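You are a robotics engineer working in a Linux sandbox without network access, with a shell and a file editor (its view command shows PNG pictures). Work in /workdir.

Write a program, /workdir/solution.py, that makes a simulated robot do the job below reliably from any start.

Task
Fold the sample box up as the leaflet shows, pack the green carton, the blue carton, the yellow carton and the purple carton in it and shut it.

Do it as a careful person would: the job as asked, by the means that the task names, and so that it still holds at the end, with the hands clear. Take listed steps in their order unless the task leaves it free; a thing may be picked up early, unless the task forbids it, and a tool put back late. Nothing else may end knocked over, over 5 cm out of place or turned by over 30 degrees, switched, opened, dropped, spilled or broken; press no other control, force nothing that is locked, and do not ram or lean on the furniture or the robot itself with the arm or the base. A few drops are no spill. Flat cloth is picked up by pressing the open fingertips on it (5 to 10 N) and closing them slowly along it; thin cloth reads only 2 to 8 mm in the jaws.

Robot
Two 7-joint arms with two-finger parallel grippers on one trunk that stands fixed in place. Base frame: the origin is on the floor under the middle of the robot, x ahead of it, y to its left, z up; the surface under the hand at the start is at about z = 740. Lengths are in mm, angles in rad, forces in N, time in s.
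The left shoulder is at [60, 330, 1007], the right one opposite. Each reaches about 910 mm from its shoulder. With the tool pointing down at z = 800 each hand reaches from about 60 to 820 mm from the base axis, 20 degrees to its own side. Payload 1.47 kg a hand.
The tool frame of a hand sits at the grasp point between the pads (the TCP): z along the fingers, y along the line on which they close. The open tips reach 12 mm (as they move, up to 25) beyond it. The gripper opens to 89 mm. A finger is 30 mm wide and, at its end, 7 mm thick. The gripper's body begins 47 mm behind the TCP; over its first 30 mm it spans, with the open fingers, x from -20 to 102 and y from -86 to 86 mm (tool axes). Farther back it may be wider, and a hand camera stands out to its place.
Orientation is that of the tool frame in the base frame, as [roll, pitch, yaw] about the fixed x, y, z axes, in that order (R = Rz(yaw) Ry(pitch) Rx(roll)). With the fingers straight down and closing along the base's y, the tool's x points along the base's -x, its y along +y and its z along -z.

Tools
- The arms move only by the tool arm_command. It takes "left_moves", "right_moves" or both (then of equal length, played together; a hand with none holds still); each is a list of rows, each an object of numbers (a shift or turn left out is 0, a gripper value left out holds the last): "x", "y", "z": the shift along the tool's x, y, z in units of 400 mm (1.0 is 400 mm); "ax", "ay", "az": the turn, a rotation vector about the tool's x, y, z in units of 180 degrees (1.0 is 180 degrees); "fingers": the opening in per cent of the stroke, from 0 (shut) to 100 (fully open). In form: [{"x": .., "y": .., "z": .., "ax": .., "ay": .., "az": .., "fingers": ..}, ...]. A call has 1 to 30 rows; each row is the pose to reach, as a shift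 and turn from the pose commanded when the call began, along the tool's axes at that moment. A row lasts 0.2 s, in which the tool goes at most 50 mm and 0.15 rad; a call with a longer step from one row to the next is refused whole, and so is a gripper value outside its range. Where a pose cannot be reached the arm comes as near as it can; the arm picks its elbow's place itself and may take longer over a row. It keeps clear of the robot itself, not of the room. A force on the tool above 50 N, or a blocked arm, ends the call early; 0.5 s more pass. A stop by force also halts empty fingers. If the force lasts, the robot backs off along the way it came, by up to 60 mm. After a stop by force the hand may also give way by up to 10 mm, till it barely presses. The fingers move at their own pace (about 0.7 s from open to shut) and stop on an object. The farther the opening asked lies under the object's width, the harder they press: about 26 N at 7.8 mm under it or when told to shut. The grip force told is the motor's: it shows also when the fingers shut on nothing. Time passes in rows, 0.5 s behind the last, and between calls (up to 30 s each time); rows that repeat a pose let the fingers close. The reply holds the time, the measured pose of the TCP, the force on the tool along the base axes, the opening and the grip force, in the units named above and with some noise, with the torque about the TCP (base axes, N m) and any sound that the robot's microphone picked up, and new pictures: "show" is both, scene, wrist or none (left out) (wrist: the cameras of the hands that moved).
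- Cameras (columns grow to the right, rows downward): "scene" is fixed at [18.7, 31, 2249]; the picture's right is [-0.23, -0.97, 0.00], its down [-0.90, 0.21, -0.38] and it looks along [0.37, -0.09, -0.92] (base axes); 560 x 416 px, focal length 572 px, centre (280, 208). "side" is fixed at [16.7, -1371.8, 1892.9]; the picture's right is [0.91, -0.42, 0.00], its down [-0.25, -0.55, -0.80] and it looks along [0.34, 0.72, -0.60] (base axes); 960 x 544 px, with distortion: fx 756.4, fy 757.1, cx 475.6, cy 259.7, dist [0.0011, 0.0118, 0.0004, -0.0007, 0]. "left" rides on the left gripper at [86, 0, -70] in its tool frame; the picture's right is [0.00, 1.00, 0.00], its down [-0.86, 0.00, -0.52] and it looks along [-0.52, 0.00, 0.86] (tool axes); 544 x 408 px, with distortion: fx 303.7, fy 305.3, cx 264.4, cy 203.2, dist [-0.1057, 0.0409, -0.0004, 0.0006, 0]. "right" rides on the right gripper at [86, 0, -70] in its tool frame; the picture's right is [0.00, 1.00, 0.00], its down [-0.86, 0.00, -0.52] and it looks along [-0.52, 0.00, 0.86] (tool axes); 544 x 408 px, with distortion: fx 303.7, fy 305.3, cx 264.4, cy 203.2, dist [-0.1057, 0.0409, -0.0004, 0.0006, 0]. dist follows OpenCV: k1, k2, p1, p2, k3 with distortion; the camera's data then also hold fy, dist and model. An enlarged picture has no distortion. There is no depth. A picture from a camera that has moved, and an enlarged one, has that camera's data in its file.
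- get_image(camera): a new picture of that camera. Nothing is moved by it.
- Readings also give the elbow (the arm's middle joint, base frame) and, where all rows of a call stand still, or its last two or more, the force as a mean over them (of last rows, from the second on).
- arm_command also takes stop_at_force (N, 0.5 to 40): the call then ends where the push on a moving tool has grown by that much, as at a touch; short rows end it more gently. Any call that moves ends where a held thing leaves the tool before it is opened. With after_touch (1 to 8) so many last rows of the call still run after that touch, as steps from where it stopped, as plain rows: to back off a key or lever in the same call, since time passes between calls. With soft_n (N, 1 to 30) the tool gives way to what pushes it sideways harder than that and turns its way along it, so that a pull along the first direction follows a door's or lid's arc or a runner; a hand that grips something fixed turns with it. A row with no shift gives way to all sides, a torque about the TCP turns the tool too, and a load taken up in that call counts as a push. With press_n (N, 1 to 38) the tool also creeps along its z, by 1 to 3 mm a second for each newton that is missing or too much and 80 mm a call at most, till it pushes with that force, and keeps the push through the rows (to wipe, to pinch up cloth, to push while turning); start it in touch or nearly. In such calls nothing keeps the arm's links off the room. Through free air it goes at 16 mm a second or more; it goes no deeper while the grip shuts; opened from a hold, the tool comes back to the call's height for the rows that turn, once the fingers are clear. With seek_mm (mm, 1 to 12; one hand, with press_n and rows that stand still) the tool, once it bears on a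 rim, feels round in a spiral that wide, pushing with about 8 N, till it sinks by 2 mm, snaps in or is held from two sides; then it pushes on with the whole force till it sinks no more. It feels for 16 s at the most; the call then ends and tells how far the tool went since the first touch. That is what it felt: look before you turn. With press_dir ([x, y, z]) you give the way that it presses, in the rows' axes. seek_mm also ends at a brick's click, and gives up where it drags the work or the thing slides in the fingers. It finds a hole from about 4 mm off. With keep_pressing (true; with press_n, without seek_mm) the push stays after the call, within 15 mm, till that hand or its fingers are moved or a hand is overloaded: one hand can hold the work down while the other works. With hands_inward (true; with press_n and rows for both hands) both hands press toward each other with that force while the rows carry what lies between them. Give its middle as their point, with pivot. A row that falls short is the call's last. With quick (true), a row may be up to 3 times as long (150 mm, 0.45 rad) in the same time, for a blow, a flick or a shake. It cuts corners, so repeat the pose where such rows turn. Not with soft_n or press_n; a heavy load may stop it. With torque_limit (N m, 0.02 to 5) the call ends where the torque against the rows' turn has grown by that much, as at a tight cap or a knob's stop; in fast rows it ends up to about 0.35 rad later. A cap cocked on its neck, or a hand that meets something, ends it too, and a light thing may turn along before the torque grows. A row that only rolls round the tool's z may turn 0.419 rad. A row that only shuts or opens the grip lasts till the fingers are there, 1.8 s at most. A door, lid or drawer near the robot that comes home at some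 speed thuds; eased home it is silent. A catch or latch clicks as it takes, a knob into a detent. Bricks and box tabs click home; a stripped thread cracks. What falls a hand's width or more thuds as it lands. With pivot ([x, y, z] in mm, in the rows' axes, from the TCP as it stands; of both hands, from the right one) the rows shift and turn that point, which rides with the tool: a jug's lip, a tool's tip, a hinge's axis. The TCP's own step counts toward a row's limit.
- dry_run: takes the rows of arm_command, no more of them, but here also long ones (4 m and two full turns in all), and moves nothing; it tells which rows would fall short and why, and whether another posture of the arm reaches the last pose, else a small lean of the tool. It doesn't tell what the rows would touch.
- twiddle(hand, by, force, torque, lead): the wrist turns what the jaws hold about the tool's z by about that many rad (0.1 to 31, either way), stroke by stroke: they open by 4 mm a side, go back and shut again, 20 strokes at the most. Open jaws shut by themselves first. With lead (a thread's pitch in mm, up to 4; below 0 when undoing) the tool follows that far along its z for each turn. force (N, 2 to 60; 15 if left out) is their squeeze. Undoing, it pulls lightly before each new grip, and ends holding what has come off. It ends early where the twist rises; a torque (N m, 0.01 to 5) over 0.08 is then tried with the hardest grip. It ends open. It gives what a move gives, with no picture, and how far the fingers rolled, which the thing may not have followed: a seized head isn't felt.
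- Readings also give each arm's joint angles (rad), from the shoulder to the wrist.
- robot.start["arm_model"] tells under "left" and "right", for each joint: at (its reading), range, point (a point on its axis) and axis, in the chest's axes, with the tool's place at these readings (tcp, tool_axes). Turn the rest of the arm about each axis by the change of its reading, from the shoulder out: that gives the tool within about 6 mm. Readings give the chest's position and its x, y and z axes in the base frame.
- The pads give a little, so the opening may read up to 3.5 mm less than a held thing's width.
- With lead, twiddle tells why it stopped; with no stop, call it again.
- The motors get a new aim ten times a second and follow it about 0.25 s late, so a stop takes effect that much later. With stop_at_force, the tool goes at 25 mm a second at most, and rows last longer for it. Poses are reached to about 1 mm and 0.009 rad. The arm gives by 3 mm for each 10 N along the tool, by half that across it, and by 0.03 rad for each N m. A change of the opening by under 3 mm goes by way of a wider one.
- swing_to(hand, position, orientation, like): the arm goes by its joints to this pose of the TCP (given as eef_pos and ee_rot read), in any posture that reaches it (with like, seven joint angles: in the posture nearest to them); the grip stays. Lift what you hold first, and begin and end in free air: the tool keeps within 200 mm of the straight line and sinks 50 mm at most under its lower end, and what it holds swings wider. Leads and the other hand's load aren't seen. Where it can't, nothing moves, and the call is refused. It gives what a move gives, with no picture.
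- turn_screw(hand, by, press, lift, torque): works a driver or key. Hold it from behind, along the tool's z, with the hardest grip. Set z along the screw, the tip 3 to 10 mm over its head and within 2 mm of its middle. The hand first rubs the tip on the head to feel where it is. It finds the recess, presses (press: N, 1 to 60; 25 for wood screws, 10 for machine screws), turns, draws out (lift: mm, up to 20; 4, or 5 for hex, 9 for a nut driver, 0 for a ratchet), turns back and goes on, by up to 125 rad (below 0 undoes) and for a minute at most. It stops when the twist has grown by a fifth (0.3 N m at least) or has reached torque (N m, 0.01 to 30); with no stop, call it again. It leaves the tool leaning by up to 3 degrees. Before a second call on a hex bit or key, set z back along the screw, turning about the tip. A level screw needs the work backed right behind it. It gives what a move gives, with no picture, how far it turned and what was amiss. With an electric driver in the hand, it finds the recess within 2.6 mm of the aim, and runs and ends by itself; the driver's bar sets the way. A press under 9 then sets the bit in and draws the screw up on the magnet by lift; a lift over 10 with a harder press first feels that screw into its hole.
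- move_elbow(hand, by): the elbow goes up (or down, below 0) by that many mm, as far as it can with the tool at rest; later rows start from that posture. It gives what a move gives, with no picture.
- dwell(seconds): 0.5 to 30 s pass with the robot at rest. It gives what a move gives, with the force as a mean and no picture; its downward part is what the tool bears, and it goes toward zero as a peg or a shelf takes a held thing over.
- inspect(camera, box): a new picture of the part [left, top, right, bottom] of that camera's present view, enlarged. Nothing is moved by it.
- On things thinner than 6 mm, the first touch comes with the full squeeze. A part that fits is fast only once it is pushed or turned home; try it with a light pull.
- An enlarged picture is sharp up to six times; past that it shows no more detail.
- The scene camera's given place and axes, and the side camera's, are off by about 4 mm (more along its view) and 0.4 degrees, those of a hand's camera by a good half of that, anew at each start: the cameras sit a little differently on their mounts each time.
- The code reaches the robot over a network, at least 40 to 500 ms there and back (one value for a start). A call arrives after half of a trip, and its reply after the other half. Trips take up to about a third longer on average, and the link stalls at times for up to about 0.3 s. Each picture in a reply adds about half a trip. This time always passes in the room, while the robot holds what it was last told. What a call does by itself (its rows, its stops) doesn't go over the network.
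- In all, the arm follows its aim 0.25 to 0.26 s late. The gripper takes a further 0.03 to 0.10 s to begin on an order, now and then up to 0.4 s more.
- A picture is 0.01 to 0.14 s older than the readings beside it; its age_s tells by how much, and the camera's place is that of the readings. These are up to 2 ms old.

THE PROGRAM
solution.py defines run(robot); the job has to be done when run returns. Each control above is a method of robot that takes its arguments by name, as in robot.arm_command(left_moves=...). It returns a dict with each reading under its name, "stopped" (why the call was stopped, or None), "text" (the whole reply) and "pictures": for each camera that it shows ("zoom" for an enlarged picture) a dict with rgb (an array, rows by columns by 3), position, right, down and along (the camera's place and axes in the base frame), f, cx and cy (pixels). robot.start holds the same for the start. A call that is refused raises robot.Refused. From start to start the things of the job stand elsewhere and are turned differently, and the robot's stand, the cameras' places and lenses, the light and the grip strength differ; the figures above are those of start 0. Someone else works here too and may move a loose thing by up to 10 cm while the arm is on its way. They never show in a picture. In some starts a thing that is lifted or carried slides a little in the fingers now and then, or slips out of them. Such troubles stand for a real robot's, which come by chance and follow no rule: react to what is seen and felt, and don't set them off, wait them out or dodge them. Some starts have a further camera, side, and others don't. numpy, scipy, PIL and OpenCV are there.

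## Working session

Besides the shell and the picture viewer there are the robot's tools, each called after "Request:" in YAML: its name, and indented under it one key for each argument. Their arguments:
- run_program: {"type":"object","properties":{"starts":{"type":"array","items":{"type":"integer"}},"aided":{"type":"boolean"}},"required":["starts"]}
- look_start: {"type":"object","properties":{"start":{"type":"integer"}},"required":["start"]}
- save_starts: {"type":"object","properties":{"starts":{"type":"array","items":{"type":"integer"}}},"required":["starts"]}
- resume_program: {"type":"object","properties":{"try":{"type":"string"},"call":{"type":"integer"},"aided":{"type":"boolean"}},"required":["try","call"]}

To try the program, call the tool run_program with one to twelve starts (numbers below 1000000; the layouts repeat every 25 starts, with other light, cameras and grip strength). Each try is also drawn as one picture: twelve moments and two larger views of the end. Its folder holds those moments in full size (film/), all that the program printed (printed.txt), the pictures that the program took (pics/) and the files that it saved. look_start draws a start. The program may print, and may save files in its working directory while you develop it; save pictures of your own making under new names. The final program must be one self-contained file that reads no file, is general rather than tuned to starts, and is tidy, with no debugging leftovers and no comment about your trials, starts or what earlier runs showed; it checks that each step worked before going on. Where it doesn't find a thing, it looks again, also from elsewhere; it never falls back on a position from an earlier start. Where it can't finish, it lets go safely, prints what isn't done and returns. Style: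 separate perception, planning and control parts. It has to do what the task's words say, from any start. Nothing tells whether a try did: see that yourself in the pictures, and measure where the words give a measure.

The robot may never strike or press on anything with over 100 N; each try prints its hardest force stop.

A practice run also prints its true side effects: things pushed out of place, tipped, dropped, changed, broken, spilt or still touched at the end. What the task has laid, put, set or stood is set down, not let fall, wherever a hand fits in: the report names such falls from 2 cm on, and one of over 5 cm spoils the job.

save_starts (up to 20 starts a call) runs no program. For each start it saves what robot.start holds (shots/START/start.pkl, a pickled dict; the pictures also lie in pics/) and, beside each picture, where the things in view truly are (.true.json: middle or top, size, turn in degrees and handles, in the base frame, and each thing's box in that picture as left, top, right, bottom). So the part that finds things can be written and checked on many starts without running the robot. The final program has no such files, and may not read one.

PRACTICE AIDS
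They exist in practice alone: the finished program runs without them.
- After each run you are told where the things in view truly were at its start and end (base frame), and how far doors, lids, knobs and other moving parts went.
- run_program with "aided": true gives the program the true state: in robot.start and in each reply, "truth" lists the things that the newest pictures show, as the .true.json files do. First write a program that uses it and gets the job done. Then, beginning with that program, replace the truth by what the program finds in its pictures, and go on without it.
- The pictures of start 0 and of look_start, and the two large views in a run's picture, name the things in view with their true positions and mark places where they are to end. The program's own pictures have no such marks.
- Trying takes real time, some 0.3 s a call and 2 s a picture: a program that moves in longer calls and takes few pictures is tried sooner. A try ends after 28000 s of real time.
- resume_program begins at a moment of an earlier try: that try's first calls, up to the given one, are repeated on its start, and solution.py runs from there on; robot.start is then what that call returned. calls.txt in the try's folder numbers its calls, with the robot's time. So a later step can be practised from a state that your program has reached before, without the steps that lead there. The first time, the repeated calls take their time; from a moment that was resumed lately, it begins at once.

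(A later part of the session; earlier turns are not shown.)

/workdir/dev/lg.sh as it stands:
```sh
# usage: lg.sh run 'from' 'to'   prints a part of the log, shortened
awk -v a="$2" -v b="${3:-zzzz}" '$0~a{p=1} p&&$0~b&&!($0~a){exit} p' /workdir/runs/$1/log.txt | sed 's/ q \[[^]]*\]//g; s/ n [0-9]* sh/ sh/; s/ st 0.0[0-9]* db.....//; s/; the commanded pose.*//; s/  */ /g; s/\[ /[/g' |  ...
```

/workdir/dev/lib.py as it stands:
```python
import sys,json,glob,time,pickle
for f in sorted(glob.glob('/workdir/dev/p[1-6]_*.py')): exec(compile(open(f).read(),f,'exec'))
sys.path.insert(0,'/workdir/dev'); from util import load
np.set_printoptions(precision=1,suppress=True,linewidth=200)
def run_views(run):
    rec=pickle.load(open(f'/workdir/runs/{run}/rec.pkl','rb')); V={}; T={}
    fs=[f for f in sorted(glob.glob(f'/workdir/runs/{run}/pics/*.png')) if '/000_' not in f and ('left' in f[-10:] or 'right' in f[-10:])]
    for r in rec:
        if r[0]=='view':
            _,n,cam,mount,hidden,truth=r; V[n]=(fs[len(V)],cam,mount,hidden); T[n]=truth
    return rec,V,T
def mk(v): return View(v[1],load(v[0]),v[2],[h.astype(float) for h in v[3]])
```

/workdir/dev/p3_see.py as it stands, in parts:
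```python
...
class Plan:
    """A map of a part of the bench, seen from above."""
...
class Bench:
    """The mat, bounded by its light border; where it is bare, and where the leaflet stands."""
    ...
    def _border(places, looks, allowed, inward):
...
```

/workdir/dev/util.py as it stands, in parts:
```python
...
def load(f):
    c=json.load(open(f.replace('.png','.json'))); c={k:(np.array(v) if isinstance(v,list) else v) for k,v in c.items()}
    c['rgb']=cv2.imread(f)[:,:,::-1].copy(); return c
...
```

```bash
cd /workdir; cat > /tmp/t2.py <<'E'
exec(open('/workdir/dev/lib.py').read())
P=pickle.load(open('/tmp/looks.pkl','rb')); plan=Plan((160,-700),(1000,700),2.0)
def step(places,looks,allowed,inward):
    light,warmth=np.median(looks,axis=1).T
    warmth=np.convolve(warmth,np.ones(5)/5,'same')
    inside,outside=np.abs(np.roll(warmth,-6*inward)),np.roll(warmth,6*inward)
    beyond=np.roll(warmth,12*inward)
    s=(outside-inside)*(allowed&(inside<0.13)&(np.maximum(outside,beyond)<0.55)&(np.roll(light,-8*inward)!=0))
    peaks=[(places[i],round(s[i],2)) for i in range(1,len(s)-1) if s[i]>0.07 and s[i]==s[max(0,i-10):i+10].max()]
    s=np.minimum(s,0.25)
    first=places[s>max(0.1,0.6*s.max())][::inward][0]
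    near=(np.abs(places-first-8*inward)<20)*np.maximum(s-0.6*s.max(),0)
    return places@near/near.sum(), peaks
for run,looks in P.items():
    o=[]
    def tr(*a):
        try: return Bench._border(*a)
        except Setback: return np.nan
    a=(plan.xs,looks[:,np.abs(plan.ys)<320],plan.xs<520,1); f=tr(*a); o+=[f,*step(*a)]
    across=looks[(plan.xs>f+30)&(plan.xs<f+380)].transpose(1,0,2)
    for a in ((plan.ys,across,plan.ys>200,-1),(plan.ys,across,plan.ys<-200,1)): o+=[tr(*a),*step(*a)]
    print(run,' | '.join('%.1f d%.1f %s'%(o[i+1],o[i+1]-o[i],' '.join('%d:%.2f'%p for p in o[i+2])) for i in (0,3,6)))
E
python3 /tmp/t2.py
```

```text
045_start0 351.0 d1.6 352:0.24 | 338.2 d-4.5 338:0.25 | -476.9 d-0.3 -474:0.36
045_start15 402.7 d3.7 402:0.19 | 331.1 d-7.1 334:0.17 | -471.0 d1.4 -468:0.32
045_start21 213.3 d12.1 212:0.10 500:0.10 | 436.6 d-2.5 438:0.23 | -368.3 d1.1 -366:0.35
046_start1 352.3 d1.1 354:0.27 | 430.9 d-3.7 430:0.31 | -370.5 d1.5 -368:0.35
046_start10 349.9 d-0.0 352:0.27 | 435.9 d-2.5 434:0.26 | -372.7 d1.0 -370:0.35
046_start11 302.4 d2.1 304:0.25 518:0.16 | 437.8 d-3.9 438:0.25 | -372.2 d0.1 -368:0.34
046_start15 402.7 d3.7 402:0.19 | 331.1 d-7.0 334:0.17 | -471.0 d1.4 -468:0.32
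046_start2 252.9 d0.6 254:0.24 | 384.9 d-3.7 384:0.25 | -420.2 dnan -418:0.36
046_start3 302.4 d1.8 304:0.24 | 439.4 d-3.0 440:0.25 | -370.1 d0.0 -366:0.39
046_start4 254.9 d2.6 256:0.25 380:0.36 | 436.5 d-4.6 436:0.24 | -370.7 d1.2 -368:0.34
046_start5 401.8 d0.7 404:0.27 | 437.1 d-2.5 438:0.27 | -369.8 d2.4 -368:0.34
046_start6 300.4 d0.5 302:0.28 380:0.14 414:0.10 492:0.18 | 437.7 d-1.6 438:0.27 | -372.7 d1.0 -370:0.33
046_start7 402.3 d1.5 404:0.26 | 435.7 d-4.4 434:0.28 | -372.2 d0.2 -370:0.39
046_start8 303.6 d2.1 304:0.23 370:0.43 | 484.7 d-2.8 484:0.22 | -321.1 d2.9 -320:0.34
046_start9 255.7 d1.6 256:0.25 | 433.5 d-4.6 434:0.24 | -370.6 d0.8 -368:0.37
```

```bash
cd /workdir; cat > /tmp/t2.py <<'E'
exec(open('/workdir/dev/lib.py').read())
P=pickle.load(open('/tmp/looks.pkl','rb')); plan=Plan((160,-700),(1000,700),2.0)
def rd(places,looks,allowed,inward):
    light, warmth = np.median(looks, axis=1).T
    s = np.convolve(light, np.ones(3) / 3, "same") - np.maximum(np.roll(light, 6), np.roll(light, -6))
    s[~allowed | (np.abs(np.roll(warmth, -7 * inward)) > 0.13) | (light == 0)] = 0
    return [(places[i],round(s[i],2)) for i in range(1,len(s)-1) if s[i]>0.015 and s[i]==s[max(0,i-10):i+10].max()]
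for run,looks in P.items():
    o=[]
    a=(plan.xs,looks[:,np.abs(plan.ys)<320],plan.xs<520,1); f=Bench._border(*a); o+=[rd(*a)]
    across=looks[(plan.xs>f+30)&(plan.xs<f+380)].transpose(1,0,2)
    for a in ((plan.ys,across,plan.ys>200,-1),(plan.ys,across,plan.ys<-200,1)): o+=[rd(*a)]
    print(run,' | '.join(' '.join('%d:%.2f'%p for p in q) for q in o))
E
python3 /tmp/t2.py
```

```text
045_start0 354:0.16 | 338:0.11 | -472:0.10
045_start15 404:0.14 | 334:0.10 | -466:0.10
045_start21 206:0.10 | 434:0.11 | -364:0.09
046_start1 356:0.16 | 430:0.11 | -366:0.10
046_start10 356:0.17 464:0.02 | 434:0.10 | -366:0.05
046_start11 306:0.16 | 436:0.10 | -364:0.08
046_start15 404:0.13 | 334:0.10 | -466:0.10
046_start2 258:0.17 | 384:0.12 | 
046_start3 306:0.14 | 438:0.10 | -364:0.08
046_start4 258:0.16 | 436:0.11 | -366:0.12
046_start5 406:0.15 | 434:0.13 | -364:0.07
046_start6 304:0.11 | 434:0.10 | -366:0.06
046_start7 406:0.12 | 436:0.13 | -366:0.07
046_start8 306:0.13 | 370:0.03 482:0.10 | -320:0.07
046_start9 260:0.15 | 432:0.10 | -364:0.14 -222:0.04
```

```bash
cd /workdir; sed -n '/^_AM=/,$p' solution.py | cut -c1-200 | tail -n +2 | head -60; W=170 sh dev/lg.sh 047_start11 '.' | tail -50
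```

```text
def experiment(job,hands):
    job.box=box=Frame(414,-23,-87.9)
    def pad(y, z, width=50, lean=28): return box.tip((50, y, z), leaning(-Y, lean, -X), width, Y)
    A=lambda: angles(job,('scene',))
    A()
    hands.travel({"right": pad(-100, 62)})
    way = ((-75, 66), (-56, 66), (-40, 60), (-29, 50), (-24, 38, 46, 22), (-24, 29, 44, 10), (-26, 20, 44, -2),(-30, 11, 42, -15), (-35, 5, 38, -15))
    hands.move({"right": [pad(*p) for p in way]}, step=5, rest=2); A()
    for y, z in ((-58, 9), (-62, 10), (-66, 11), (-70, 12), (-73, 13), (-76, 14)):
        hands.move({"right": pad(y, z, 0, -15)}, step=5, rest=2); A()
        if hands.width("right") < 14.5: break
    hands.move({"right": pad(-56, 9, 0, 0)}, step=5, rest=2); A()
    for z in (5,1,-3):
        hands.move({"right": pad(-56, z, 0, 0)}, step=3, rest=2); A()
    hands.move({"right": hands.aim["right"].opened(22)}); A()
    hands.move({"right": [pad(-45, 10, 22, 0), pad(-45, 70, 22, 0)]}, step=15); A()
    hands.wait(8); A()
    tips=lambda z: box.tip((50, -54, z), leaning(X, 0, -X), 0)
    hands.travel({"right": tips(46)}, 60)
    for z in (37,34,31,28,25):
        hands.move({"right": tips(z)}, step=3, rest=2); A()
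    hands.move({"right": tips(50)}, step=8); A(); hands.wait(8); A()

def run(robot):
    p=_Proxy(robot); p.start={**_AM,**robot.start}; _S['n']=94
    job=Job(p); _S['job']=job; job.mounts={h:vec(*m) for h,m in _MOUNTS.items()}
    if _STATE: _restore(job,_STATE)
    try: experiment(job,job.hands)
    except Exception: log(traceback.format_exc()); print(traceback.format_exc()[-600:])
    finally: pickle.dump(_REC, open('rec.pkl', 'wb'))
 95 0 ANG fw=49.5 wt=40.9 iw=1.5 box 414.9 -20.6 -88.6
 96 237 . experiment/travel (l F [-0.8 -0.9 36. ]) R tip [49.5 -125.3 50.1] F [0.4 0.8 -0.1] w 50.2
 97 244 . experiment (l F [-0.8 -1. 35.5]) R tip [48.4 -50.1 13.1] F [1. 2.1 6.6] w 38.8
 98 244 ANG fw=90.7 wt=98.4 iw=46.7 box 414.8 -20.6 -88.7
 99 245 . experiment (l F [-0.8 -0.4 36.2]) R tip [48.5 -57.9 13.4] F [3.3 -7.9 16.6] w 14.6
 100 245 ANG fw=90.7 wt=69.3 iw=110.8 box 415.0 -20.6 -88.5
 101 247 . experiment (l F [-1.5 -0.1 37.2]) R tip [48.6 -57.9 13.4] F [0.8 1.6 9.2] w 14.6
 102 247 ANG fw=90.7 wt=69.4 iw=110.7 box 415.0 -20.6 -88.5
 103 248 . experiment (l F [-1.6 -1.6 36.7]) R tip [48.6 -57.9 13.4] F [0.2 8.8 4.9] w 13.7
 104 248 ANG fw=90.7 wt=69.1 iw=111.0 box 414.8 -20.6 -88.7
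 105 250 . experiment (l F [-0.6 -0.9 35.6]) R tip [48.4 -55.4 12.1] F [0.7 -4.6 13. ] w 9.5
 106 250 ANG fw=90.2 wt=69.8 iw=110.3 box 414.8 -20.6 -88.7
 107 251 . experiment (l F [-0.8 0.3 35.7]) R tip [48.3 -55.2 12. ] F [2.1 -8.1 19.8] w 9.5
 108 251 ANG fw=90.4 wt=70.4 iw=109.8 box 415.0 -20.6 -88.5
 109 253 . experiment (l F [-1.5 1.4 35.2]) R tip [48.3 -55.2 10.8] F [5.3 -10.3 28. ] w 9.5
 110 253 ANG fw=90.5 wt=79.3 iw=101.3 box 415.2 -20.6 -88.7
 111 254 . experiment (l F [-1.1 -0.2 35.7]) R tip [47.7 -55.2 7.1] F [4.3 -9.4 31.4] w 9.5
 111 254 ! heard: click, click
 112 254 ANG fw=90.5 wt=79.5 iw=101.2 box 415.2 -20.4 -88.7
 113 256 . experiment (l F [-1.4 -0.1 36.1]) R tip [48.2 -54.8 7.2] F [-0.4 -0.3 0.4] w 22.6
 114 256 ANG fw=89.2 wt=79.3 iw=99.3 box 415.2 -20.4 -88.7
 115 258 . experiment (l F [-0.4 -1. 36.1]) R tip [50.1 -55.6 70.1] F [0.7 -0.7 0. ] w 22.6
 116 258 ANG fw=89.2 wt=79.3 iw=99.3 box 415.2 -20.6 -88.7
 117 266 . experiment/wait dwell (l F [-1.6 -0.4 36.3])
 118 266 ANG fw=89.2 wt=79.3 iw=99.3 box 415.2 -20.6 -88.7
 119 268 . experiment/travel (l F [-0.9 0.2 35.7]) R tip [50.4 -53. 45.7] F [-0.4 0.3 0.1] w 0.0
 120 270 . experiment (l F [-1.6 0.2 35.9]) R tip [50.4 -53.3 39. ] F [0.6 0.2 4.7] w 0.0
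 121 270 ANG fw=89.2 wt=79.3 iw=99.3 box 415.2 -20.6 -88.7
 122 272 . experiment (l F [-0.6 -0.2 35.8]) R tip [50.2 -52.3 38.6] F [5.5 -0.8 13.7] w 0.0
 123 272 ANG fw=90.7 wt=79.9 iw=98.8 box 415.2 -20.6 -88.7
 124 273 . experiment (l F [-1.1 -0.3 35.3]) R tip [50.1 -52.2 38.1] F [4.8 -2.5 17.1] w 0.0
 125 273 ANG fw=90.8 wt=84.4 iw=94.4 box 415.2 -20.6 -88.7
 126 274 . experiment (l F [-1.3 -0.4 35.2]) R tip [50. -52.1 37.5] F [8.1 -4.6 25.7] w 0.0
 127 274 ANG fw=90.9 wt=89.8 iw=89.0 box 415.2 -20.6 -88.7
 128 276 . experiment (l F [-1.6 0.4 35.5]) R tip [49.9 -52. 37.1] F [7.2 -5.3 31.7] w 0.0
 129 276 ANG fw=90.9 wt=93.0 iw=85.7 box 415.2 -20.4 -88.7
 130 277 . experiment (l F [-1.2 -0.4 36.4]) R tip [50. -54.3 49.8] F [-0.3 -0.4 0.4] w 0.0
 131 277 ANG fw=89.1 wt=92.9 iw=85.9 box 415.2 -20.4 -88.7
 132 286 . experiment/wait dwell (l F [-1.7 0.4 35.2])
 133 286 ANG fw=89.1 wt=92.9 iw=85.9 box 415.2 -20.4 -88.7
```

```bash
cd /workdir; W=200 sh dev/lg.sh 046_start1 'STEP fold_front' | grep -v "hold_floor/\|bear" | head -90
```

```text
 102 233 STEP fold_front 0
 103 238 . raise_front/travel (l F [-0.4 -2.2 21.8]) R tip [44.6 -114.5 19.9] F [0.2 -0.5 0.5] w 55.2
 104 240 . fold_front/raise_front (l F [-0.8 -1.8 22.9]) R tip [46.2 -106.8 -1.2] F [-0. -4.4 0.1] w 56.6
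 105 247 . fold_front/raise_front (l F [-1.1 3.1 21.3]) R tip [44.7 1.8 38.5] F [1.7 -3.4 8. ] w 57.2
 106 248 . fold_front/raise_front (l F [-1.1 3.9 20.2]) R tip [44.7 1.8 38.4] F [0.5 -3.8 6.7] w 57.2
 107 250 . fold_front/raise_front (l F [-1.6 3.3 21.3]) R tip [45.6 -62.2 98.4] F [-0.6 0.2 -0.9] w 55.6
 108 254 . sight/travel (l F [-0.9 2.4 20.6]) R tip [64.4 8.8 244.4] F [0.4 0.4 0.4] w 88.9
 109 254 SEE ok at 459 -24 -87.4 moved [5.9 0.3 1.3] err [2.1 0.4 1. ] sh 0.62 fw=50/49 wt=31/41 iw=10/2 ls=95/89
 111 260 . roll_front/travel (l F [-1.4 -1. 36.9]) R tip [51. -122.4 49.3] F [-0. -0.4 0.8] w 49.8
 112 267 . fold_front/roll_front (l F [-0.4 0.4 35.8]) R tip [49.2 -48.8 15.5] F [0.9 3.6 5.7] w 39.0
 113 268 . fold_front/roll_front (l F [-2.4 -0.7 36.2]) R tip [49.3 -53.8 15.6] F [1.1 2.4 10.7] w 24.3
 114 269 . fold_front/roll_front (l F [-1.2 0.5 34.8]) R tip [49.2 -56.4 16.1] F [1.6 2.4 10.3] w 19.1
 115 270 . fold_front/roll_front (l F [-1.4 0.7 35.3]) R tip [49.1 -59.6 16.7] F [0.1 5.5 9.2] w 13.2
 116 272 . fold_front/roll_front (l F [-1.9 1. 34.8]) R tip [49.4 -57.5 15.5] F [3.6 -8.7 17.1] w 9.6
 117 274 . fold_front/roll_front (l F [-1.5 1. 36.1]) R tip [49.4 -55.4 70.5] F [1.1 -0.2 0.5] w 22.4
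 118 275 . seat_front/travel (l F [-0.6 0.4 35.9]) R tip [50. -53.2 46.4] F [0.4 -0.4 0.2] w 0.1
 119 277 . fold_front/seat_front (l F [-1.4 1.2 35.1]) R tip [49.6 -52.3 36.9] F [7. -6.4 27. ] w 0.1
 120 279 . fold_front/seat_front (l F [-1.6 -0.1 34.5]) R tip [50.3 -54.3 50.1] F [-0.5 0. 0.6] w 0.1
 121 280 . seat_front/travel (l F [-1.5 0.1 35.6]) R tip [50.2 -54.4 46.4] F [-0. -0.2 -0.5] w 0.1
 122 283 . fold_front/seat_front (l F [-0.7 1. 34.6]) R tip [49.6 -51.7 36.8] F [7.1 -6.1 28.2] w 0.1
 123 284 . fold_front/seat_front (l F [-1.3 0.4 36.1]) R tip [49.6 -53.8 49.5] F [0.1 0.4 -0.3] w 0.1
 124 288 . sight/travel (l F [-1.7 0.5 36.2]) R tip [63.1 6. 245.5] F [-0.2 0.2 1.2] w 89.0
 125 288 SEE ok at 458 -22 -88.1 moved [-1. 2.3 -0.8] err [0.4 -0.6 0.3] sh 0.90 fw=55/51 iw=12/60
 125 288 NOT DONE fold_front 
 125 288 STEP fold_front 1
 126 290 . retire/release L tip [-36. 16.7 15.4] F [-0.2 0.4 0.3] w 0.0
 127 293 . align/retire L tip [-350.7 73.5 186.4] F [-0.5 -0.2 -0.2] w 88.9 R tip [309.6 52.1 188.2] F [0.5 0.5 -0.1] w 89.0
 128 297 . retire/swing swing_to R tip [310. 52.1 188.2] F [1.6 -0.4 0.2] w 89.0
 129 300 . slide/travel L tip [-101. 10.6 9.5] F [-0.1 -0.5 0.8] w 40.0 R tip [99.1 10.4 10.6] F [-0.4 0.7 -0.5] w 40.0
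 130 302 . align/slide L tip [-86.4 10.5 2.6] F [-7.9 -1.9 3.8] w 42.0 R tip [87.6 10.3 2.6] F [7.1 -2.7 4.1] w 41.7
 131 304 . align/slide L tip [-88.5 3.4 2.8] F [-7.7 -0.1 3.2] w 42.0 R tip [85. -3. 2.4] F [8.1 0.4 2.2] w 41.7
 132 305 . align/slide L tip [-99. 3.1 2.8] F [-0.5 -0.9 0. ] w 39.8 R tip [97.1 -4. 3.7] F [0.1 0.6 -0.7] w 40.1
 133 307 . sight/retire L tip [-351.1 71.8 187.6] F [-0.1 0.2 -0.1] w 88.8
 134 310 . sight/travel R tip [65.6 12.6 245.4] F [-0.4 0.4 -0.5] w 88.5
 135 310 SEE ok at 445 -20 -89.7 moved [-2.4 -0.5 0.3] err [0.1 -0.5 0.3] sh 0.65 fw=55/51 iw=12/60 rs=98/91
 137 315 . retire/swing swing_to R tip [309.4 72.8 187.7] F [-0.3 -1. -0.8] w 88.5
 138 319 . hold/travel L tip [-35.6 21. 13. ] F [0.4 -0.1 0.3] w 0.0
 141 325 . sight/travel (l F [-1.5 -3.5 23.7]) R tip [65.3 12.8 245. ] F [-0.1 0. 0.7] w 88.5
 142 325 SEE ok at 445 -21 -89.5 moved [-0.2 -0.8 0.2] err [0.7 -0.8 0.3] sh 0.66 fw=55/51 iw=12/60
 144 330 . roll_front/travel (l F [-2.5 -4.7 36. ]) R tip [51.2 -121.7 51.6] F [0.1 -0.1 -0.5] w 50.2
 145 337 . fold_front/roll_front (l F [-2.2 -3.1 35.9]) R tip [48.4 -55.6 10.4] F [-0.1 -3.2 3.2] w 39.4
 146 338 . fold_front/roll_front (l F [-2.7 -3.6 36. ]) R tip [48.3 -60.3 9.6] F [1. -3.3 3.5] w 36.6
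 147 339 . fold_front/roll_front (l F [-1.5 -3.7 35.8]) R tip [48.2 -61.7 8.9] F [-2.5 1.7 0.8] w 36.6
 148 340 . fold_front/roll_front (l F [-2.5 -4. 35.7]) R tip [48.3 -63.5 8.5] F [-4.4 7. -6.1] w 36.2
 149 342 . fold_front/roll_front (l F [-1.7 -4.1 36.3]) R tip [48.4 -66.7 18.2] F [2.6 2.2 15.7] w 17.8
 150 343 . fold_front/roll_front (l F [-1.5 -3.5 36.3]) R tip [47.7 -67.3 19.5] F [0.5 5.3 13.3] w 10.5
 151 344 . fold_front/roll_front (l F [-1.1 -2.8 33.9]) R tip [47.8 -57.9 19. ] F [4.1 -11.7 27.9] w 3.3
 152 346 . fold_front/roll_front (l F [-2.1 -2.7 35.4]) R tip [50.6 -57.2 68.7] F [1. -1.2 -0.7] w 22.0
 153 348 . seat_front/travel (l F [-0.5 -2.7 35.8]) R tip [49.2 -54.7 46.9] F [-0.5 0.3 3.6] w 0.0
 154 350 . fold_front/seat_front (l F [-1.5 -2.8 35.8]) R tip [49.4 -52.2 25.7] F [-0.8 0.8 4.9] w 0.0
 155 351 . fold_front/seat_front (l F [-1.7 -2.8 35.4]) R tip [51.1 -53.7 48.9] F [1.5 -0.2 1.3] w 0.0
 156 353 . seat_front/travel (l F [-0.4 -1.9 35.2]) R tip [50.5 -54.4 44.8] F [0.3 -0.1 -0.3] w 0.0
 157 355 . fold_front/seat_front (l F [-1.9 -3.1 35. ]) R tip [50.2 -53.6 24.8] F [-1.5 1. 0.7] w 0.0
 158 356 . fold_front/seat_front (l F [-1.1 -2.1 35.2]) R tip [50.7 -54. 49.6] F [-0.6 0.4 -0.4] w 0.0
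 159 360 . sight/travel (l F [-1.1 -4.4 34.9]) R tip [65.7 12.6 245.4] F [-0.1 -0.1 -0.3] w 88.9
 160 360 SEE UNSURE at 443 -30 -86.8 moved [-2.3 -8.4 2.8] err [6.1 -4.1 3.2] sh 0.41 fw=49/35 wt=40/31 iw=10/35 ls=95/90
 161 362 . sight/travel (l F [-1.4 -2.5 34.5]) R tip [117.6 -38.3 279.7] F [-0.5 0.2 -0.3] w 88.9
 162 362 SEE ok at 447 -23 -89.2 moved [2. -1.9 0.4] err [1.6 0.2 0.8] sh 0.51 fw=51/35 iw=8/35 ls=95/90
 162 362 NOT DONE fold_front 
 162 362 STEP fold_front 2
 164 368 . roll_front/travel (l F [-1. -2.7 36.9]) R tip [50.1 -122.7 50.2] F [0.6 -0.4 0.4] w 49.8
 165 376 . fold_front/roll_front (l F [-1.6 -3.5 36.4]) R tip [49. -47.8 15.6] F [-0.6 5.7 5.4] w 41.2
 166 377 . fold_front/roll_front (l F [-0.3 -4.4 36.5]) R tip [49.3 -47.7 13.6] F [-1.7 13. 1.9] w 25.7
 167 378 . fold_front/roll_front (l F [0.8 -7.7 39. ]) R tip [49.4 -50.8 14.7] F [-1.8 14.6 0.6] w 25.7
 168 379 . fold_front/roll_front (l F [-2.5 0.2 3.5]) R tip [48.8 -51.6 17.8] F [0.8 -0.2 3.4] w 25.0
 168 379 ! stopped in row 3 (right hand): the held thing left the tool
 169 380 . fold_front/roll_front L tip [-33.3 16. 3.1] F [-0.2 -7.1 42.1] w 0.0 (r F [-0. -0.1 3.7])
 170 382 . fold_front/roll_front (l F [-0.5 -7.9 42.2]) R tip [48.8 -54.3 17.8] F [0.8 12.9 12.3] w 25.0
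 171 383 . fold_front/roll_front (l F [-0.4 -8.3 42.9]) R tip [48.8 -57.1 18.5] F [-0.4 16.4 9.6] w 25.3
 172 384 . fold_front/roll_front (l F [-0.5 -8.6 42.9]) R tip [48.3 -58.5 19.5] F [-1.8 18.3 8.1] w 26.3
 173 385 . fold_front/roll_front (l F [-0.3 -8.5 43.4]) R tip [48.2 -61.7 21.9] F [-0.4 17.2 11.3] w 24.0
 174 387 . fold_front/roll_front (l F [-0.6 -0.7 5.1]) R tip [48.6 -52.9 18.8] F [1.7 -0.8 2.7] w 26.1
 174 387 ! stopped in row 5 (right hand): the held thing left the tool
 175 388 . fold_front/roll_front L tip [-33.2 16.5 3. ] F [1.2 -8.1 41.8] w 0.0
 176 389 . fold_front/roll_front (l F [0.7 -7.8 41.7]) R tip [48.4 -52.8 18.2] F [4. -2.8 22.8] w 26.1
 177 391 . fold_front/roll_front (l F [0.7 -8.1 42.6]) R tip [50. -58.1 69.7] F [0.1 -0.2 -0.5] w 22.7
 178 395 . sight/travel (l F [1.1 -7.3 43. ]) R tip [64.7 13. 244.1] F [0.1 0.1 0.8] w 88.5
 179 395 SEE ok at 439 -24 -94.2 moved [-7.8 -0.7 -5. ] err [0.3 0.4 0.3] sh 0.81 fw=58/41 iw=8/35
 179 395 NOT DONE fold_front 
 180 397 . back_off/release L tip [-40.8 23.1 12.8] F [0.5 0. 0. ] w 0.0
 181 399 . back_off L tip [-40.5 23.3 12.5] F [-0.1 -0.3 0.6] w 11.7 R tip [61.6 26.2 243.8] F [0.7 -0.6 0.3] w 88.5
 182 401 . back_off L tip [-39.9 23. 89.5] F [0.8 -0.8 0.3] w 11.7 R tip [61.7 26.2 243.7] F [-0.5 -0.7 0.4] w 88.5
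 183 404 . back_off/retire L tip [-358.3 53.7 187.4] F [1. 0.5 0.2] w 88.4 R tip [300.2 100.7 188.5] F [0.2 -0.5 0.1] w 88.5
 184 407 . retire/swing swing_to R tip [299.1 102.6 187.6] F [0.1 -1. -0.7] w 88.5
```

```bash
cd /workdir; W=230 sh dev/lg.sh 046_start5 'STEP shut' | head -70
```

```text
 301 681 STEP shut 0
 302 684 . shut/retire R tip [310. 51. 189.5] F [-0.4 -0.4 -0.9] w 88.6
 303 691 . swing_over/travel L tip [-34.2 -84.6 53.1] F [-0.2 -0.3 -0.3] w 0.2 R tip [18.4 183.5 25.8] F [0.3 -0.2 -0.2] w 79.5
 304 691 . swing_over/travel L tip [-34.1 -84.5 53.1] F [-0.2 0.1 -0.3] w 0.2 R tip [18.4 183.6 26. ] F [0.2 0.1 -0.9] w 79.5
 305 694 . shut/swing_over L tip [-17.4 -78.2 22.7] F [0.4 -0.9 0.3] w 0.2 R tip [21.9 150.1 28.5] F [-0.1 0.5 0.9] w 79.5
 306 697 . shut/swing_over R tip [23.1 28.3 123.2] F [-0. 0.7 -0.5] w 79.5
 307 700 . shut/swing_over (l F [-0.9 -4.5 0.9]) R tip [20.3 -29.7 104.1] F [2.5 4.8 14.2] w 63.9
 307 700 SETBACK the lid is caught on its way down
 308 702 . back_off L tip [-16. -78.1 22.8] F [-0.6 -1.5 1. ] w 11.4 R tip [20. -29.8 108. ] F [0.3 1.4 -0.3] w 76.2
 309 704 . back_off L tip [-16.5 -77.8 92.3] F [0. -0.4 0.3] w 12.1 R tip [19.9 -33.5 103. ] F [-0.8 2.2 6.9] w 77.5
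 310 710 . back_off/retire L tip [-353.9 28.7 187.4] F [-1.2 -0.3 -0.1] w 88.2 R tip [308.3 51.7 187.6] F [0.6 -0.8 -0.8] w 89.0
 310 710 STEP shut 1
 311 712 . sight/travel R tip [64.5 4.1 242.8] F [0.2 -0.1 -0.2] w 89.0
 312 712 SEE ok at 465 -21 265.0 moved [-14.1 -0.5 -3. ] err [2.6 -1.3 -0.2] sh 0.63 bw=28/24 lid=22/26 rs=95/90 rw=96/89
 313 716 . shut/retire R tip [304.7 82. 190.3] F [-0.9 0.5 -1.1] w 89.0
 314 723 . swing_over/travel L tip [-33.4 -86.8 53.5] F [-0.1 -0.3 -0.3] w 0.1 R tip [21.8 153.1 49.2] F [1.2 1.8 2.1] w 79.9
 315 725 . shut/swing_over L tip [-15.7 -77.9 20.7] F [-1.3 -3.1 -0.7] w 0.1 R tip [20.2 142.5 44.7] F [0.6 1.3 2.3] w 79.9
 316 728 . shut/swing_over R tip [21.8 26.9 118.1] F [1.1 1. 0.2] w 79.9
 317 731 . shut/swing_over R tip [20.7 -29.8 98.9] F [3.7 4.1 13.8] w 63.9
 317 731 SETBACK the lid is caught on its way down
 318 734 . back_off L tip [-15.2 -76.2 20.6] F [-0.2 -0. 0.3] w 12.0 R tip [20.6 -29.9 103.5] F [0.6 1. 0.2] w 76.5
 319 735 . back_off L tip [-15.1 -75.8 90. ] F [0.1 -0.3 0.5] w 12.0 R tip [20.5 -34.3 99.4] F [0.2 1.7 6.8] w 77.4
 320 741 . back_off/retire L tip [-356.1 23.3 187.3] F [-1.4 -0.1 1.4] w 88.2 R tip [303.5 81. 184.5] F [0.2 -0.4 -1.1] w 88.7
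 320 741 STEP shut 2
 321 744 . sight/travel R tip [69.5 13.9 244.3] F [0.8 0.3 -0.4] w 88.7
 322 744 SEE ok at 455 -21 262.4 moved [-9.8 0.5 -2.6] err [2.5 -1.6 -0.4] sh 0.66 bw=33/29 lid=22/27 rs=95/91 rw=96/88
 323 747 . shut/retire R tip [296.8 107. 189.2] F [-0.4 0.6 0.6] w 88.7
 324 754 . swing_over/travel L tip [-35.5 -85.3 50.7] F [-0.3 0.2 -0.1] w 0.1 R tip [23. 146.9 55.6] F [1.4 1.2 3.1] w 80.4
 325 756 . shut/swing_over L tip [-14.4 -77.5 23.4] F [-0.3 1.3 1. ] w 0.1 R tip [20.6 136.5 56.8] F [1.4 1.5 1.8] w 80.4
 326 758 . shut/swing_over R tip [20.2 26.2 121.7] F [0.9 0.7 -0.1] w 80.4
 327 761 . shut/swing_over R tip [19.2 -33.2 100.3] F [1.7 3.7 10.4] w 63.0
 327 761 SETBACK the lid is caught on its way down
 328 763 . back_off L tip [-13.7 -77.3 22.8] F [-0.4 -1.2 -0.3] w 12.1 R tip [19.2 -32.6 104.8] F [-1. 1.6 -0.7] w 75.2
 329 765 . back_off L tip [-14. -75.8 92.9] F [0.7 0.3 0.5] w 12.1 R tip [19.1 -36.2 100.1] F [-0.8 3.3 4.7] w 75.9
 330 771 . back_off/retire L tip [-355.4 18. 188.8] F [0.1 -0.5 0.5] w 88.9 R tip [296.7 102.7 186.3] F [-0. -0.5 -1. ] w 88.8
 331 771 . back_off L tip [-355.3 18. 188.1] F [0.8 -0.5 -0.1] w 88.9 R tip [296.5 102.5 186.3] F [0.6 -0.2 0.7] w 88.8
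 332 772 . back_off L tip [-355.3 18. 188.1] F [1. -0.3 0.6] w 88.9 R tip [296.5 102.6 186.3] F [0.4 0.3 -0.4] w 88.8
```

```bash
cd /workdir; W=200 sh dev/lg.sh 046_start3 'STEP fold_back' 'STEP pack' | head -70;  W=200 sh dev/lg.sh 046_start3 'STEP shut' | head -70
```

```text
 120 284 STEP fold_back 0
 121 288 . hold_floor/retire (l F [-0.5 0.6 35.6]) R tip [310.8 96.4 186.6] F [-0.1 0.1 -0.5] w 88.7
 122 290 . hold/release L tip [-36.6 17.3 15.6] F [-0.3 -0.7 -0.1] w 0.0
 123 294 . hold/travel L tip [-30.3 -22.5 16.5] F [0.2 0.2 -0.3] w 0.0
 124 296 . hold_floor/hold L tip [-29.3 -21.3 5.5] F [-4.7 -3.8 24.5] w 0.0
 125 298 . hold/bear L tip [-29.3 -21.4 5.4] F [-6.4 -5. 30.2] w 0.0
 126 301 . sight/travel (l F [-5.6 -4.2 29.8]) R tip [66.6 20.7 247.8] F [0.5 -0.8 -0.1] w 88.7
 127 301 SEE ok at 412 -21 -88.3 moved [-1.7 0.4 -0. ] err [1.1 -1.6 0.3] sh 0.96 bw=0/0 lid=-0/?
 128 306 . pry_lid/travel (l F [-5.3 -3.6 29.3]) R tip [120. 175.8 9.8] F [0.2 0.3 0. ] w 50.0
 129 309 . pry_lid/push_edge (l F [-5.1 -4.9 30.6]) R tip [122.2 162. 3.3] F [3.1 8.5 0.4] w 51.5
 130 313 . fold_back/pry_lid (l F [-3.9 -4.4 28.7]) R tip [121. 49.4 119.7] F [1. 2.3 3.7] w 50.6
 131 315 . fold_back/pry_lid (l F [-4.6 -3.5 31.8]) R tip [194.4 136.8 84.9] F [0.1 -1. -0.5] w 50.0
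 132 319 . sight/travel (l F [-5.5 -5. 29.4]) R tip [66.2 20.8 246.8] F [-0.6 0.8 0.1] w 88.8
 133 319 SEE ok at 411 -23 -89.3 moved [-0.7 -1.7 -1.1] err [1.4 -1.6 -0. ] sh 0.93 bw=13/14 lid=26/?
 134 323 . raise_back/travel (l F [-3.7 -3.5 29.9]) R tip [70.1 179.5 71.9] F [1. 0.8 0.2] w 84.7
 135 327 . fold_back/raise_back (l F [-3. -3.9 28.9]) R tip [71.3 19.2 124.4] F [1.4 1.1 0.4] w 85.1
 136 329 . raise_back/pinch (l F [-2.9 -4. 27.9]) R tip [70.8 64.6 125.7] F [1.7 2.3 3.1] w 4.2
 137 333 . fold_back/raise_back (l F [-2.5 -4.3 28.8]) R tip [71.6 39.6 132.8] F [1.1 3.5 -6.2] w 3.7
 138 335 . fold_back/raise_back (l F [-2.6 -3.3 29.6]) R tip [71.5 40. 132.1] F [-1.5 0.9 0.1] w 14.0
 139 336 . fold_back/raise_back (l F [-2.5 -3.9 30.5]) R tip [69. 41.9 134.5] F [0.4 0.9 -0.1] w 40.0
 140 338 . raise_back/pinch (l F [-2.1 -3.4 29.2]) R tip [70.4 63.3 132.7] F [1.3 2.6 1.8] w 3.8
 141 340 . fold_back/raise_back (l F [-2.1 -1.7 28.6]) R tip [70. 203.8 11.1] F [-0.9 3.5 2.6] w 2.8
 142 342 . hold/release L tip [-30.7 -20.7 16.8] F [0.1 -0.2 0.3] w 0.0 (r F [-0.8 2.4 2.6])
 143 345 . hold/travel L tip [-51.7 137.9 15.6] F [-0.6 0.4 0. ] w 0.0
 144 347 . hold_lid/hold L tip [-51.4 137.7 7.2] F [-2.1 -2.5 12.4] w 0.0
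 145 348 . hold/bear L tip [-51.3 137.7 7.2] F [-0.5 -2. 13.1] w 0.0
 146 349 . fold_back/crease_flap (l F [-0.2 0.1 10.5]) R tip [68.7 200.2 7.8] F [-1.2 2.9 -0.1] w 14.6
 147 351 . fold_back/crease_flap (l F [0.6 -1.7 11.1]) R tip [36.1 182.1 22.3] F [1.3 2.7 0.4] w 45.9
 148 352 . fold_back/crease_flap (l F [-0.2 -3.7 11.9]) R tip [36.2 170.7 24.5] F [2.3 4.9 2.5] w 46.2
 149 355 . fold_back/crease_flap (l F [-0.4 -1.2 11.8]) R tip [35.2 191.8 67.2] F [0.6 0.6 -0.2] w 45.7
 149 355 STEP fold_flap 0
 150 356 . hold_lid/bear L tip [-50.5 136.1 5.4] F [-2.3 -6.3 27.4] w 0.0
 151 360 . sight/travel (l F [-2.9 -6.7 26.6]) R tip [52.4 89.8 246. ] F [-0.4 -0.4 -0.7] w 88.8
 152 360 SEE ok at 405 -18 -91.9 moved [-6.8 5.1 -2.5] err [0.9 -0.3 -0.1] sh 0.91 bw=0/11 lid=0/12 fl=53/51
 152 360 STEP fold_wing right 0
 153 362 . hold_lid/bear L tip [-51.6 140.7 5.3] F [-2.1 -7.2 31.6] w 0.0
 154 364 . pry/travel (l F [-1.6 -6.4 30.8]) R tip [115.2 155.5 10.4] F [-0.9 0.6 0.2] w 45.2
 155 367 . pry/push_edge (l F [-2.6 -6. 30.8]) R tip [103.5 155.6 2.8] F [12.4 -3.7 6.1] w 48.0
 156 372 . fold_up/pry (l F [-2.3 -5.6 30.9]) R tip [100.3 155. 23.6] F [-0.5 -0.4 -0.2] w 45.4
 157 377 . fold_up/fold_over (l F [-3.5 -6.9 31. ]) R tip [57.6 155.7 13.5] F [2. -1.1 3.9] w 45.7
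 158 384 . fold_over/wait dwell (l F [-2.5 -5.7 30.9]) (r F [1.4 -0.7 2.8])
 159 386 . fold_up/fold_over (l F [-2.3 -5.7 31.6]) R tip [102. 154.5 57.3] F [0.6 -0.2 0.1] w 45.1
 160 388 . sight/travel (l F [-2.2 -5.2 30.9]) R tip [53.5 94. 245.8] F [0.4 0.1 0.4] w 88.8
 161 388 SEE ok at 405 -19 -91.6 moved [0.5 -1.2 0.2] err [1.5 0.1 0.1] sh 0.98 bw=0/11 lid=0/12 rw=96/93
 161 388 STEP fold_wing left 0
 162 393 . hold/travel (l F [-2. -6. 31.]) R tip [51.9 136.6 16.1] F [-0.2 0.8 -0.1] w 0.1
 163 395 . hold_lid/hold (l F [-1.4 -4.9 31. ]) R tip [50.7 136.9 5.5] F [1.2 -5. 22.7] w 0.1
 164 396 . hold/bear (l F [-1.1 -4.1 30.6]) R tip [50.7 136.9 5.4] F [0.1 -6.7 30.1] w 0.1
 165 398 . fold_wing/release L tip [-53.7 140.9 16.8] F [0.5 0.5 0.2] w 0.0 (r F [1. -7.2 32.6])
 166 403 . sight/travel L tip [-51.2 90.2 246. ] F [0.5 0.1 0.5] w 88.8 (r F [0.1 -8.3 32.5])
 167 403 SEE ok at 405 -18 -91.5 moved [-0.3 0.4 0.1] err [0.7 -0.2 0.2] sh 0.96 bw=0/11 lid=0/12 lw=-1/1
 168 406 . pry/travel L tip [-115.4 155.6 9.6] F [-0.3 0.8 0.3] w 45.2 (r F [0.8 -7.1 31.8])
 169 408 . pry/push_edge L tip [-105.3 155.6 2.7] F [-12.9 -1.7 2.8] w 47.8 (r F [-0.5 -6.4 31.5])
 170 413 . fold_up/pry L tip [-100.4 154.5 23.4] F [-0.8 0.4 0.1] w 45.5 (r F [-0.1 -7.5 31.9])
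 171 418 . fold_up/fold_over L tip [-58.7 155.9 14.5] F [-2. -1.1 2.2] w 45.6 (r F [0.1 -7.2 32.9])
 172 425 . fold_over/wait dwell (l F [-2. -0.6 3. ]) (r F [0.4 -5.7 31.1])
 173 427 . fold_up/fold_over L tip [-101.7 155.2 57.7] F [-0.2 -0.4 -1.1] w 45.0 (r F [-0.4 -6.1 32.1])
 174 429 . sight/travel L tip [-52. 90. 247.] F [-0.4 -0.3 0.5] w 88.5 (r F [0. -5.6 32.2])
 175 429 SEE ok at 406 -18 -91.5 moved [0.8 0.1 -0. ] err [0.7 -0.3 0.2] sh 0.97 bw=0/11 lid=0/12 lw=96/92
 275 603 STEP shut 0
 276 606 . shut/retire R tip [307.2 122.6 188.9] F [0.4 -0.1 0.2] w 88.8
 277 613 . swing_over/travel L tip [-34.8 -85.1 52.4] F [0.4 -0.9 0.9] w 0.0 R tip [22.5 180.8 27.6] F [-0.3 0.8 0.5] w 80.0
 278 614 . swing_over/travel L tip [-34.8 -85.2 52.4] F [0.5 1. 0.6] w 0.0 R tip [22.6 180.6 27.5] F [-0.3 1.1 -0.4] w 80.0
 279 617 . shut/swing_over L tip [-14.6 -77.8 23.4] F [-0.3 -0.5 0.6] w 0.0 R tip [21. 150.1 28.9] F [0.7 2.5 1. ] w 80.2
 280 619 . shut/swing_over R tip [21.4 26.9 123.6] F [0.2 0.1 -0.2] w 80.0
 281 622 . shut/swing_over R tip [20.9 -36.9 93.5] F [-0.9 0.8 0.6] w 62.5
 282 624 . shut/swing_over R tip [20.8 -51.2 69.3] F [-0.4 0.7 1.5] w 62.5
 283 631 . shut/back_up L tip [-75.8 106.3 76.6] F [1.6 0.1 -1.6] w 0.0
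 284 633 . shut/back_up L tip [34.5 85.8 14.9] F [-0.3 0.5 0.3] w 0.0
 285 634 . shut/back_up L tip [33.8 76. 13.9] F [-0.5 0.2 0.7] w 0.0
 286 636 . shut/tuck R tip [21.3 -42.8 66.7] F [-0.5 -0.4 1.1] w 37.8
 287 638 . shut/tuck L tip [32.1 78. 14.3] F [-1.4 4.1 -0.1] w 0.0 R tip [20.7 -26.5 60.1] F [1.5 -7.2 2.7] w 38.4
 288 640 . shut/tuck L tip [31.9 78.8 14.4] F [-1.3 6. 0.3] w 0.0 R tip [20.9 -23.3 60. ] F [1.2 -7. 2.7] w 38.4
 289 641 . shut/tuck L tip [31.9 78.9 14.4] F [-0.7 5. -0.1] w 0.0 R tip [21.1 -21.7 60.4] F [1.3 -7.3 2.2] w 38.4
 290 642 . shut/tuck (l F [0.6 4.4 -0.4]) R tip [20.9 -23.7 46.4] F [-0.2 -6.8 0.5] w 38.4
 291 644 . shut/tuck L tip [31.7 78.6 14.5] F [-0.9 5.4 -0.7] w 0.0 R tip [20.6 -23.2 47.1] F [2.1 -5.6 4.2] w 40.1
 292 645 . shut/tuck L tip [33.7 75.3 13.4] F [0.3 0.2 0.6] w 0.0 R tip [20.4 -34.3 45.1] F [0.1 1.7 0.1] w 37.7
 292 645 ! stopped in row 5 (right hand): the held thing left the tool
 293 646 . shut/tuck L tip [33.9 74.8 14.3] F [0.4 2. 1.2] w 0.0 R tip [21.1 -34.4 45.1] F [-1.5 -0.3 1.9] w 37.7
 294 647 . shut/tuck L tip [34.3 74.4 14.3] F [0.8 0.8 0.1] w 0.0 R tip [22.2 -38.4 44.5] F [-0.6 0.3 -0.5] w 37.7
 295 649 . shut/tuck L tip [34.2 74.4 14.3] F [1.5 1.8 0.3] w 0.0 R tip [21.5 -38.8 43.5] F [0.6 0. 1.8] w 37.7
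 296 653 . tuck/wait dwell 
 297 655 . shut/tuck R tip [21.3 -38.5 68.1] F [0. -0.4 -0.3] w 37.7
 298 658 . shut/tuck L tip [-195.5 73.7 163.4] F [1. -0.5 0.6] w 0.0
 299 660 . shut/retire L tip [-353.1 108.2 188.4] F [-0.3 0.9 -0.4] w 89.0
 300 664 . sight/travel R tip [181.1 0.1 181.2] F [-0.6 0.2 1.1] w 88.5
 301 664 SEE ok at 402 -18 -92.2 moved [-2.8 2.1 -1. ] err [-0.3 -0.9 0. ] sh 0.92 bw=84/86 lid=95/93 fl=53/86
 302 667 . shut/retire R tip [307.1 130.1 189.5] F [0.6 0.5 1.2] w 88.5
 303 669 . retire/swing swing_to R tip [307.1 129.8 187.6] F [0.7 0.2 0.1] w 88.5
```

```bash
cd /workdir; cat runs/04[56]_*/log.txt | grep '  !' | sed 's/^ *[0-9]* *[0-9]* *! //; s/[0-9.]\+/N/g' | sort | uniq -c | sort -rn | cut -c1-260; W=200 sh dev/lg.sh 046_start6 'STEP lay_out' | head -60
```

```text
     20 stopped in row N (right hand): the held thing left the tool; the commanded pose is now the measured one
     12 stopped in row N (left hand): the force on the tool changed by as much as was asked; the commanded pose now lies on the row's line, as far along as the tool got
     11 stopped in row N (right hand): the force on the tool changed by as much as was asked; the commanded pose now lies on the row's line, as far along as the tool got
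     10 heard: click, click
      2 stopped in row N (left hand): the held thing left the tool; the commanded pose is now the measured one
      1 stopped in row N (right hand): the force on the tool passed its limit at N N (the readings are from after the stop); the commanded pose is now the measured one
      1 stopped in row N (left hand): the force on the tool passed its limit at N N (the readings are from after the stop); the commanded pose is now the measured one
 8 13 STEP lay_out 0
 9 21 . take_up/retire L tip [327.3 8.1 185.6] F [-0.6 -0.8 0.6] w 88.9
 10 24 . take_up/travel R tip [-198.7 27.5 93.1] F [-0. 0.7 0.2] w 88.7
 11 24 SHOWS purple True ('475 -192 60', array([-3.2, 2.1, -0.4]), (750.0, 0))
 11 24 PICK purple right 70.0 ('478 -192 60', array([-0.1, 1.8, -0.2]), (750.0, 0))
 12 27 . pick/travel R tip [-196.3 21.2 37.3] F [-0.1 -0.6 -0.4] w 88.7
 13 29 . _pick/pick R tip [-198.3 22.5 13.2] F [0.2 -1.3 -0.5] w 88.7
 14 31 . _pick/pick R tip [-198.2 22.3 7.1] F [0.5 0.1 -0.3] w 70.0
 15 32 . _pick/pick R tip [-196.4 23.2 52.1] F [-0.7 0.1 -0.8] w 70.0
 16 34 . carry/travel R tip [-277.7 47.6 52.2] F [-0.9 -0.1 0. ] w 70.0
 17 38 . park/put R tip [-275.6 44.3 7.6] F [-0.7 1.2 -0.9] w 70.0
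 18 39 . park/put R tip [-275.7 44.4 13.9] F [-0.4 0.2 0.3] w 88.4
 19 41 . park/put R tip [-277.6 44.9 62. ] F [-0.6 0.8 0. ] w 88.4
 20 45 . sight/retire R tip [-333. -28.5 190.2] F [-0.6 -1.3 0.1] w 88.4
 21 47 . sight/travel L tip [62. 78.7 244.8] F [0.3 0.4 0.3] w 88.9
 22 47 SEE ok at 508 3 86.6 moved [-3.5 -0.4 -0.2] err [0.8 1.4 -0.3] sh 0.85 
 23 51 . align/retire L tip [325.6 5.8 191. ] F [-0.3 -0.3 -0.1] w 88.9
 24 54 . slide/travel L tip [136.5 29.2 10. ] F [1.3 -0.5 0.1] w 39.6 R tip [-133.1 29.7 8. ] F [-0.6 -0.2 0.4] w 39.5
 25 57 . align/slide L tip [120.7 31.1 3. ] F [9.1 0.8 -0.3] w 41.7 R tip [-119.8 29.3 2.6] F [-9.4 1.4 3.3] w 41.4
 26 61 . align/slide L tip [36.5 -48.1 4.1] F [3.7 -5.5 0.3] w 41.3 R tip [-114.7 139.4 2.4] F [-7.7 3.8 9. ] w 41.2
 27 62 . align/slide L tip [42.9 -55.8 3.1] F [-0. 0.7 1. ] w 39.5 R tip [-120.2 149. 2.3] F [-0.4 -0.9 1.6] w 39.6
 28 66 . sight/retire L tip [255.8 296. 194.5] F [-0.5 -0.7 0.8] w 89.1
 29 69 . sight/travel R tip [-57.2 7.9 246.2] F [-0.2 -0.1 -0.6] w 88.7
 30 69 SEE ok at 480 -60 34.9 moved [3.1 -1.9 -0.1] err [1.3 -1.6 -0.2] sh 0.88 
 31 72 . align/retire R tip [-122.9 -246.4 188.4] F [-0.1 0.9 0.3] w 88.7
 32 76 . slide/travel L tip [0.5 221. 2.9] F [0.2 -1.6 1.2] w 40.2 R tip [2.5 -125.5 10.5] F [-0.7 0.2 0.2] w 40.0
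 33 78 . align/slide L tip [1.3 203.7 5.3] F [-0.8 3.4 6.6] w 40.9 R tip [-0.5 -112.9 2.4] F [-0.6 -7.6 2.3] w 41.2
 34 84 . align/slide L tip [154.4 48.4 5.7] F [-0.6 -0.4 0.1] w 40.0 R tip [-157.5 51.7 1.3] F [-0.4 -1.4 5.4] w 40.8
 35 85 . align/slide L tip [170.8 50.2 5.6] F [0.4 1.2 0.3] w 40.0 R tip [-173.1 52.1 1.2] F [1.7 0.7 2.9] w 40.8
 36 88 . sight/retire L tip [-246.7 306.8 190. ] F [-0.9 0.6 -0.9] w 88.8 (r F [-0.5 -0.2 4. ])
 37 92 . sight/travel R tip [41.7 -10.1 244.9] F [-0.3 -0.4 -0.9] w 89.0
 38 92 SEE UNSURE at 421 -35 -58.3 moved [9.1 12.3 -3.3] err [16.8 -13. -42.7] sh 0.07 
 39 94 . sight/travel R tip [57.6 -78.4 283.1] F [-0.2 0. -0.5] w 89.0
 40 94 SEE UNSURE at 422 -33 -56.3 moved [10.2 13.9 -1.3] err [16.1 -9.9 -40.6] sh 0.09 st 0.106 db 0.43 
 40 94 SETBACK the box is not where it was
 41 96 . back_off L tip [-246.8 307. 189.7] F [0.3 -0.7 -0.1] w 88.8 R tip [57.6 -78.4 282.9] F [-0.5 -0.7 0.3] w 89.0
 42 97 . back_off L tip [-246.6 306.9 189.8] F [-0.9 -0.2 -0.8] w 88.8 R tip [57.6 -78.4 282.9] F [0.6 0.7 0. ] w 89.0
 43 100 . back_off/retire R tip [294. -72.9 188.8] F [0.1 -0.1 -0.9] w 89.0
 44 102 . retire/swing swing_to R tip [293.9 -73.6 188. ] F [-0.8 -0.1 -0.3] w 89.0
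 45 105 . survey/travel L tip [-173.4 125.9 412.6] F [0.3 -0.1 0. ] w 88.8 R tip [103.7 -66.5 415.3] F [-0.5 -0.5 0.3] w 89.0
 48 108 . survey/travel L tip [-104.3 231.9 395.8] F [0.7 -0.2 -0.3] w 88.8 R tip [177.7 36. 394.8] F [0.3 -0.1 0.1] w 89.0
 50 108 SEE ok at 433 -37 -15.7 moved [1.1 -0.7 0.3] err [-2.4 0.8 0.1] sh 0.67 
 50 108 STEP lay_out 1
 51 113 . take_up/retire R tip [158.1 -257.1 187.4] F [1. 0.1 0. ] w 89.0
 52 115 . retire/swing swing_to R tip [162.8 -258.9 187.7] F [-0.4 0.7 0.3] w 89.0
 53 118 . take_up/travel L tip [-122.1 238.5 95.8] F [-0.5 0.2 0.1] w 88.8
 54 118 SHOWS green True ('381 227 73', array([-2.6, -4.4, -9. ]), (750.0, 0))
 54 118 PICK green left 70.0 ('384 230 82', array([0.4, -0.7, 0.5]), (750.0, 0))
 55 121 . pick/travel L tip [-117.1 244.9 36.9] F [-0.2 -0.2 -0.8] w 88.8
 56 123 . _pick/pick L tip [-120.3 243.4 14.9] F [-0.2 0.2 -1.2] w 88.8
 57 125 . _pick/pick L tip [-120.1 243.3 8.8] F [0.7 0.5 0. ] w 70.2
 58 127 . _pick/pick L tip [-119.2 244.1 53.1] F [0.1 -0.9 -0.8] w 70.2
 59 130 . carry/travel L tip [-145.4 246.2 51.4] F [0.4 0.2 -1. ] w 70.2
 60 134 . park/put L tip [-145.7 247.2 8.9] F [-0.1 -1.1 1.1] w 70.2
 60 134 ! stopped in row 12 (left hand): the force on the tool changed by as much as was asked
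 61 135 . park/put L tip [-145.7 247.2 15. ] F [0.2 -0.2 -0.3] w 88.2
 62 136 . park/put L tip [-146.2 245.1 62.5] F [-0.5 1. 0.6] w 88.2
 63 139 . sight/retire L tip [-16.7 378.2 186.1] F [0.2 -0.2 0.4] w 88.2
 64 142 . sight/travel R tip [-4.3 -20.4 246.3] F [-0.3 0.4 0.7] w 89.0
 65 142 SEE ok at 438 -39 -15.5 moved [4.5 -2.3 0.1] err [2.5 -0. 0.1] sh 0.93 
```

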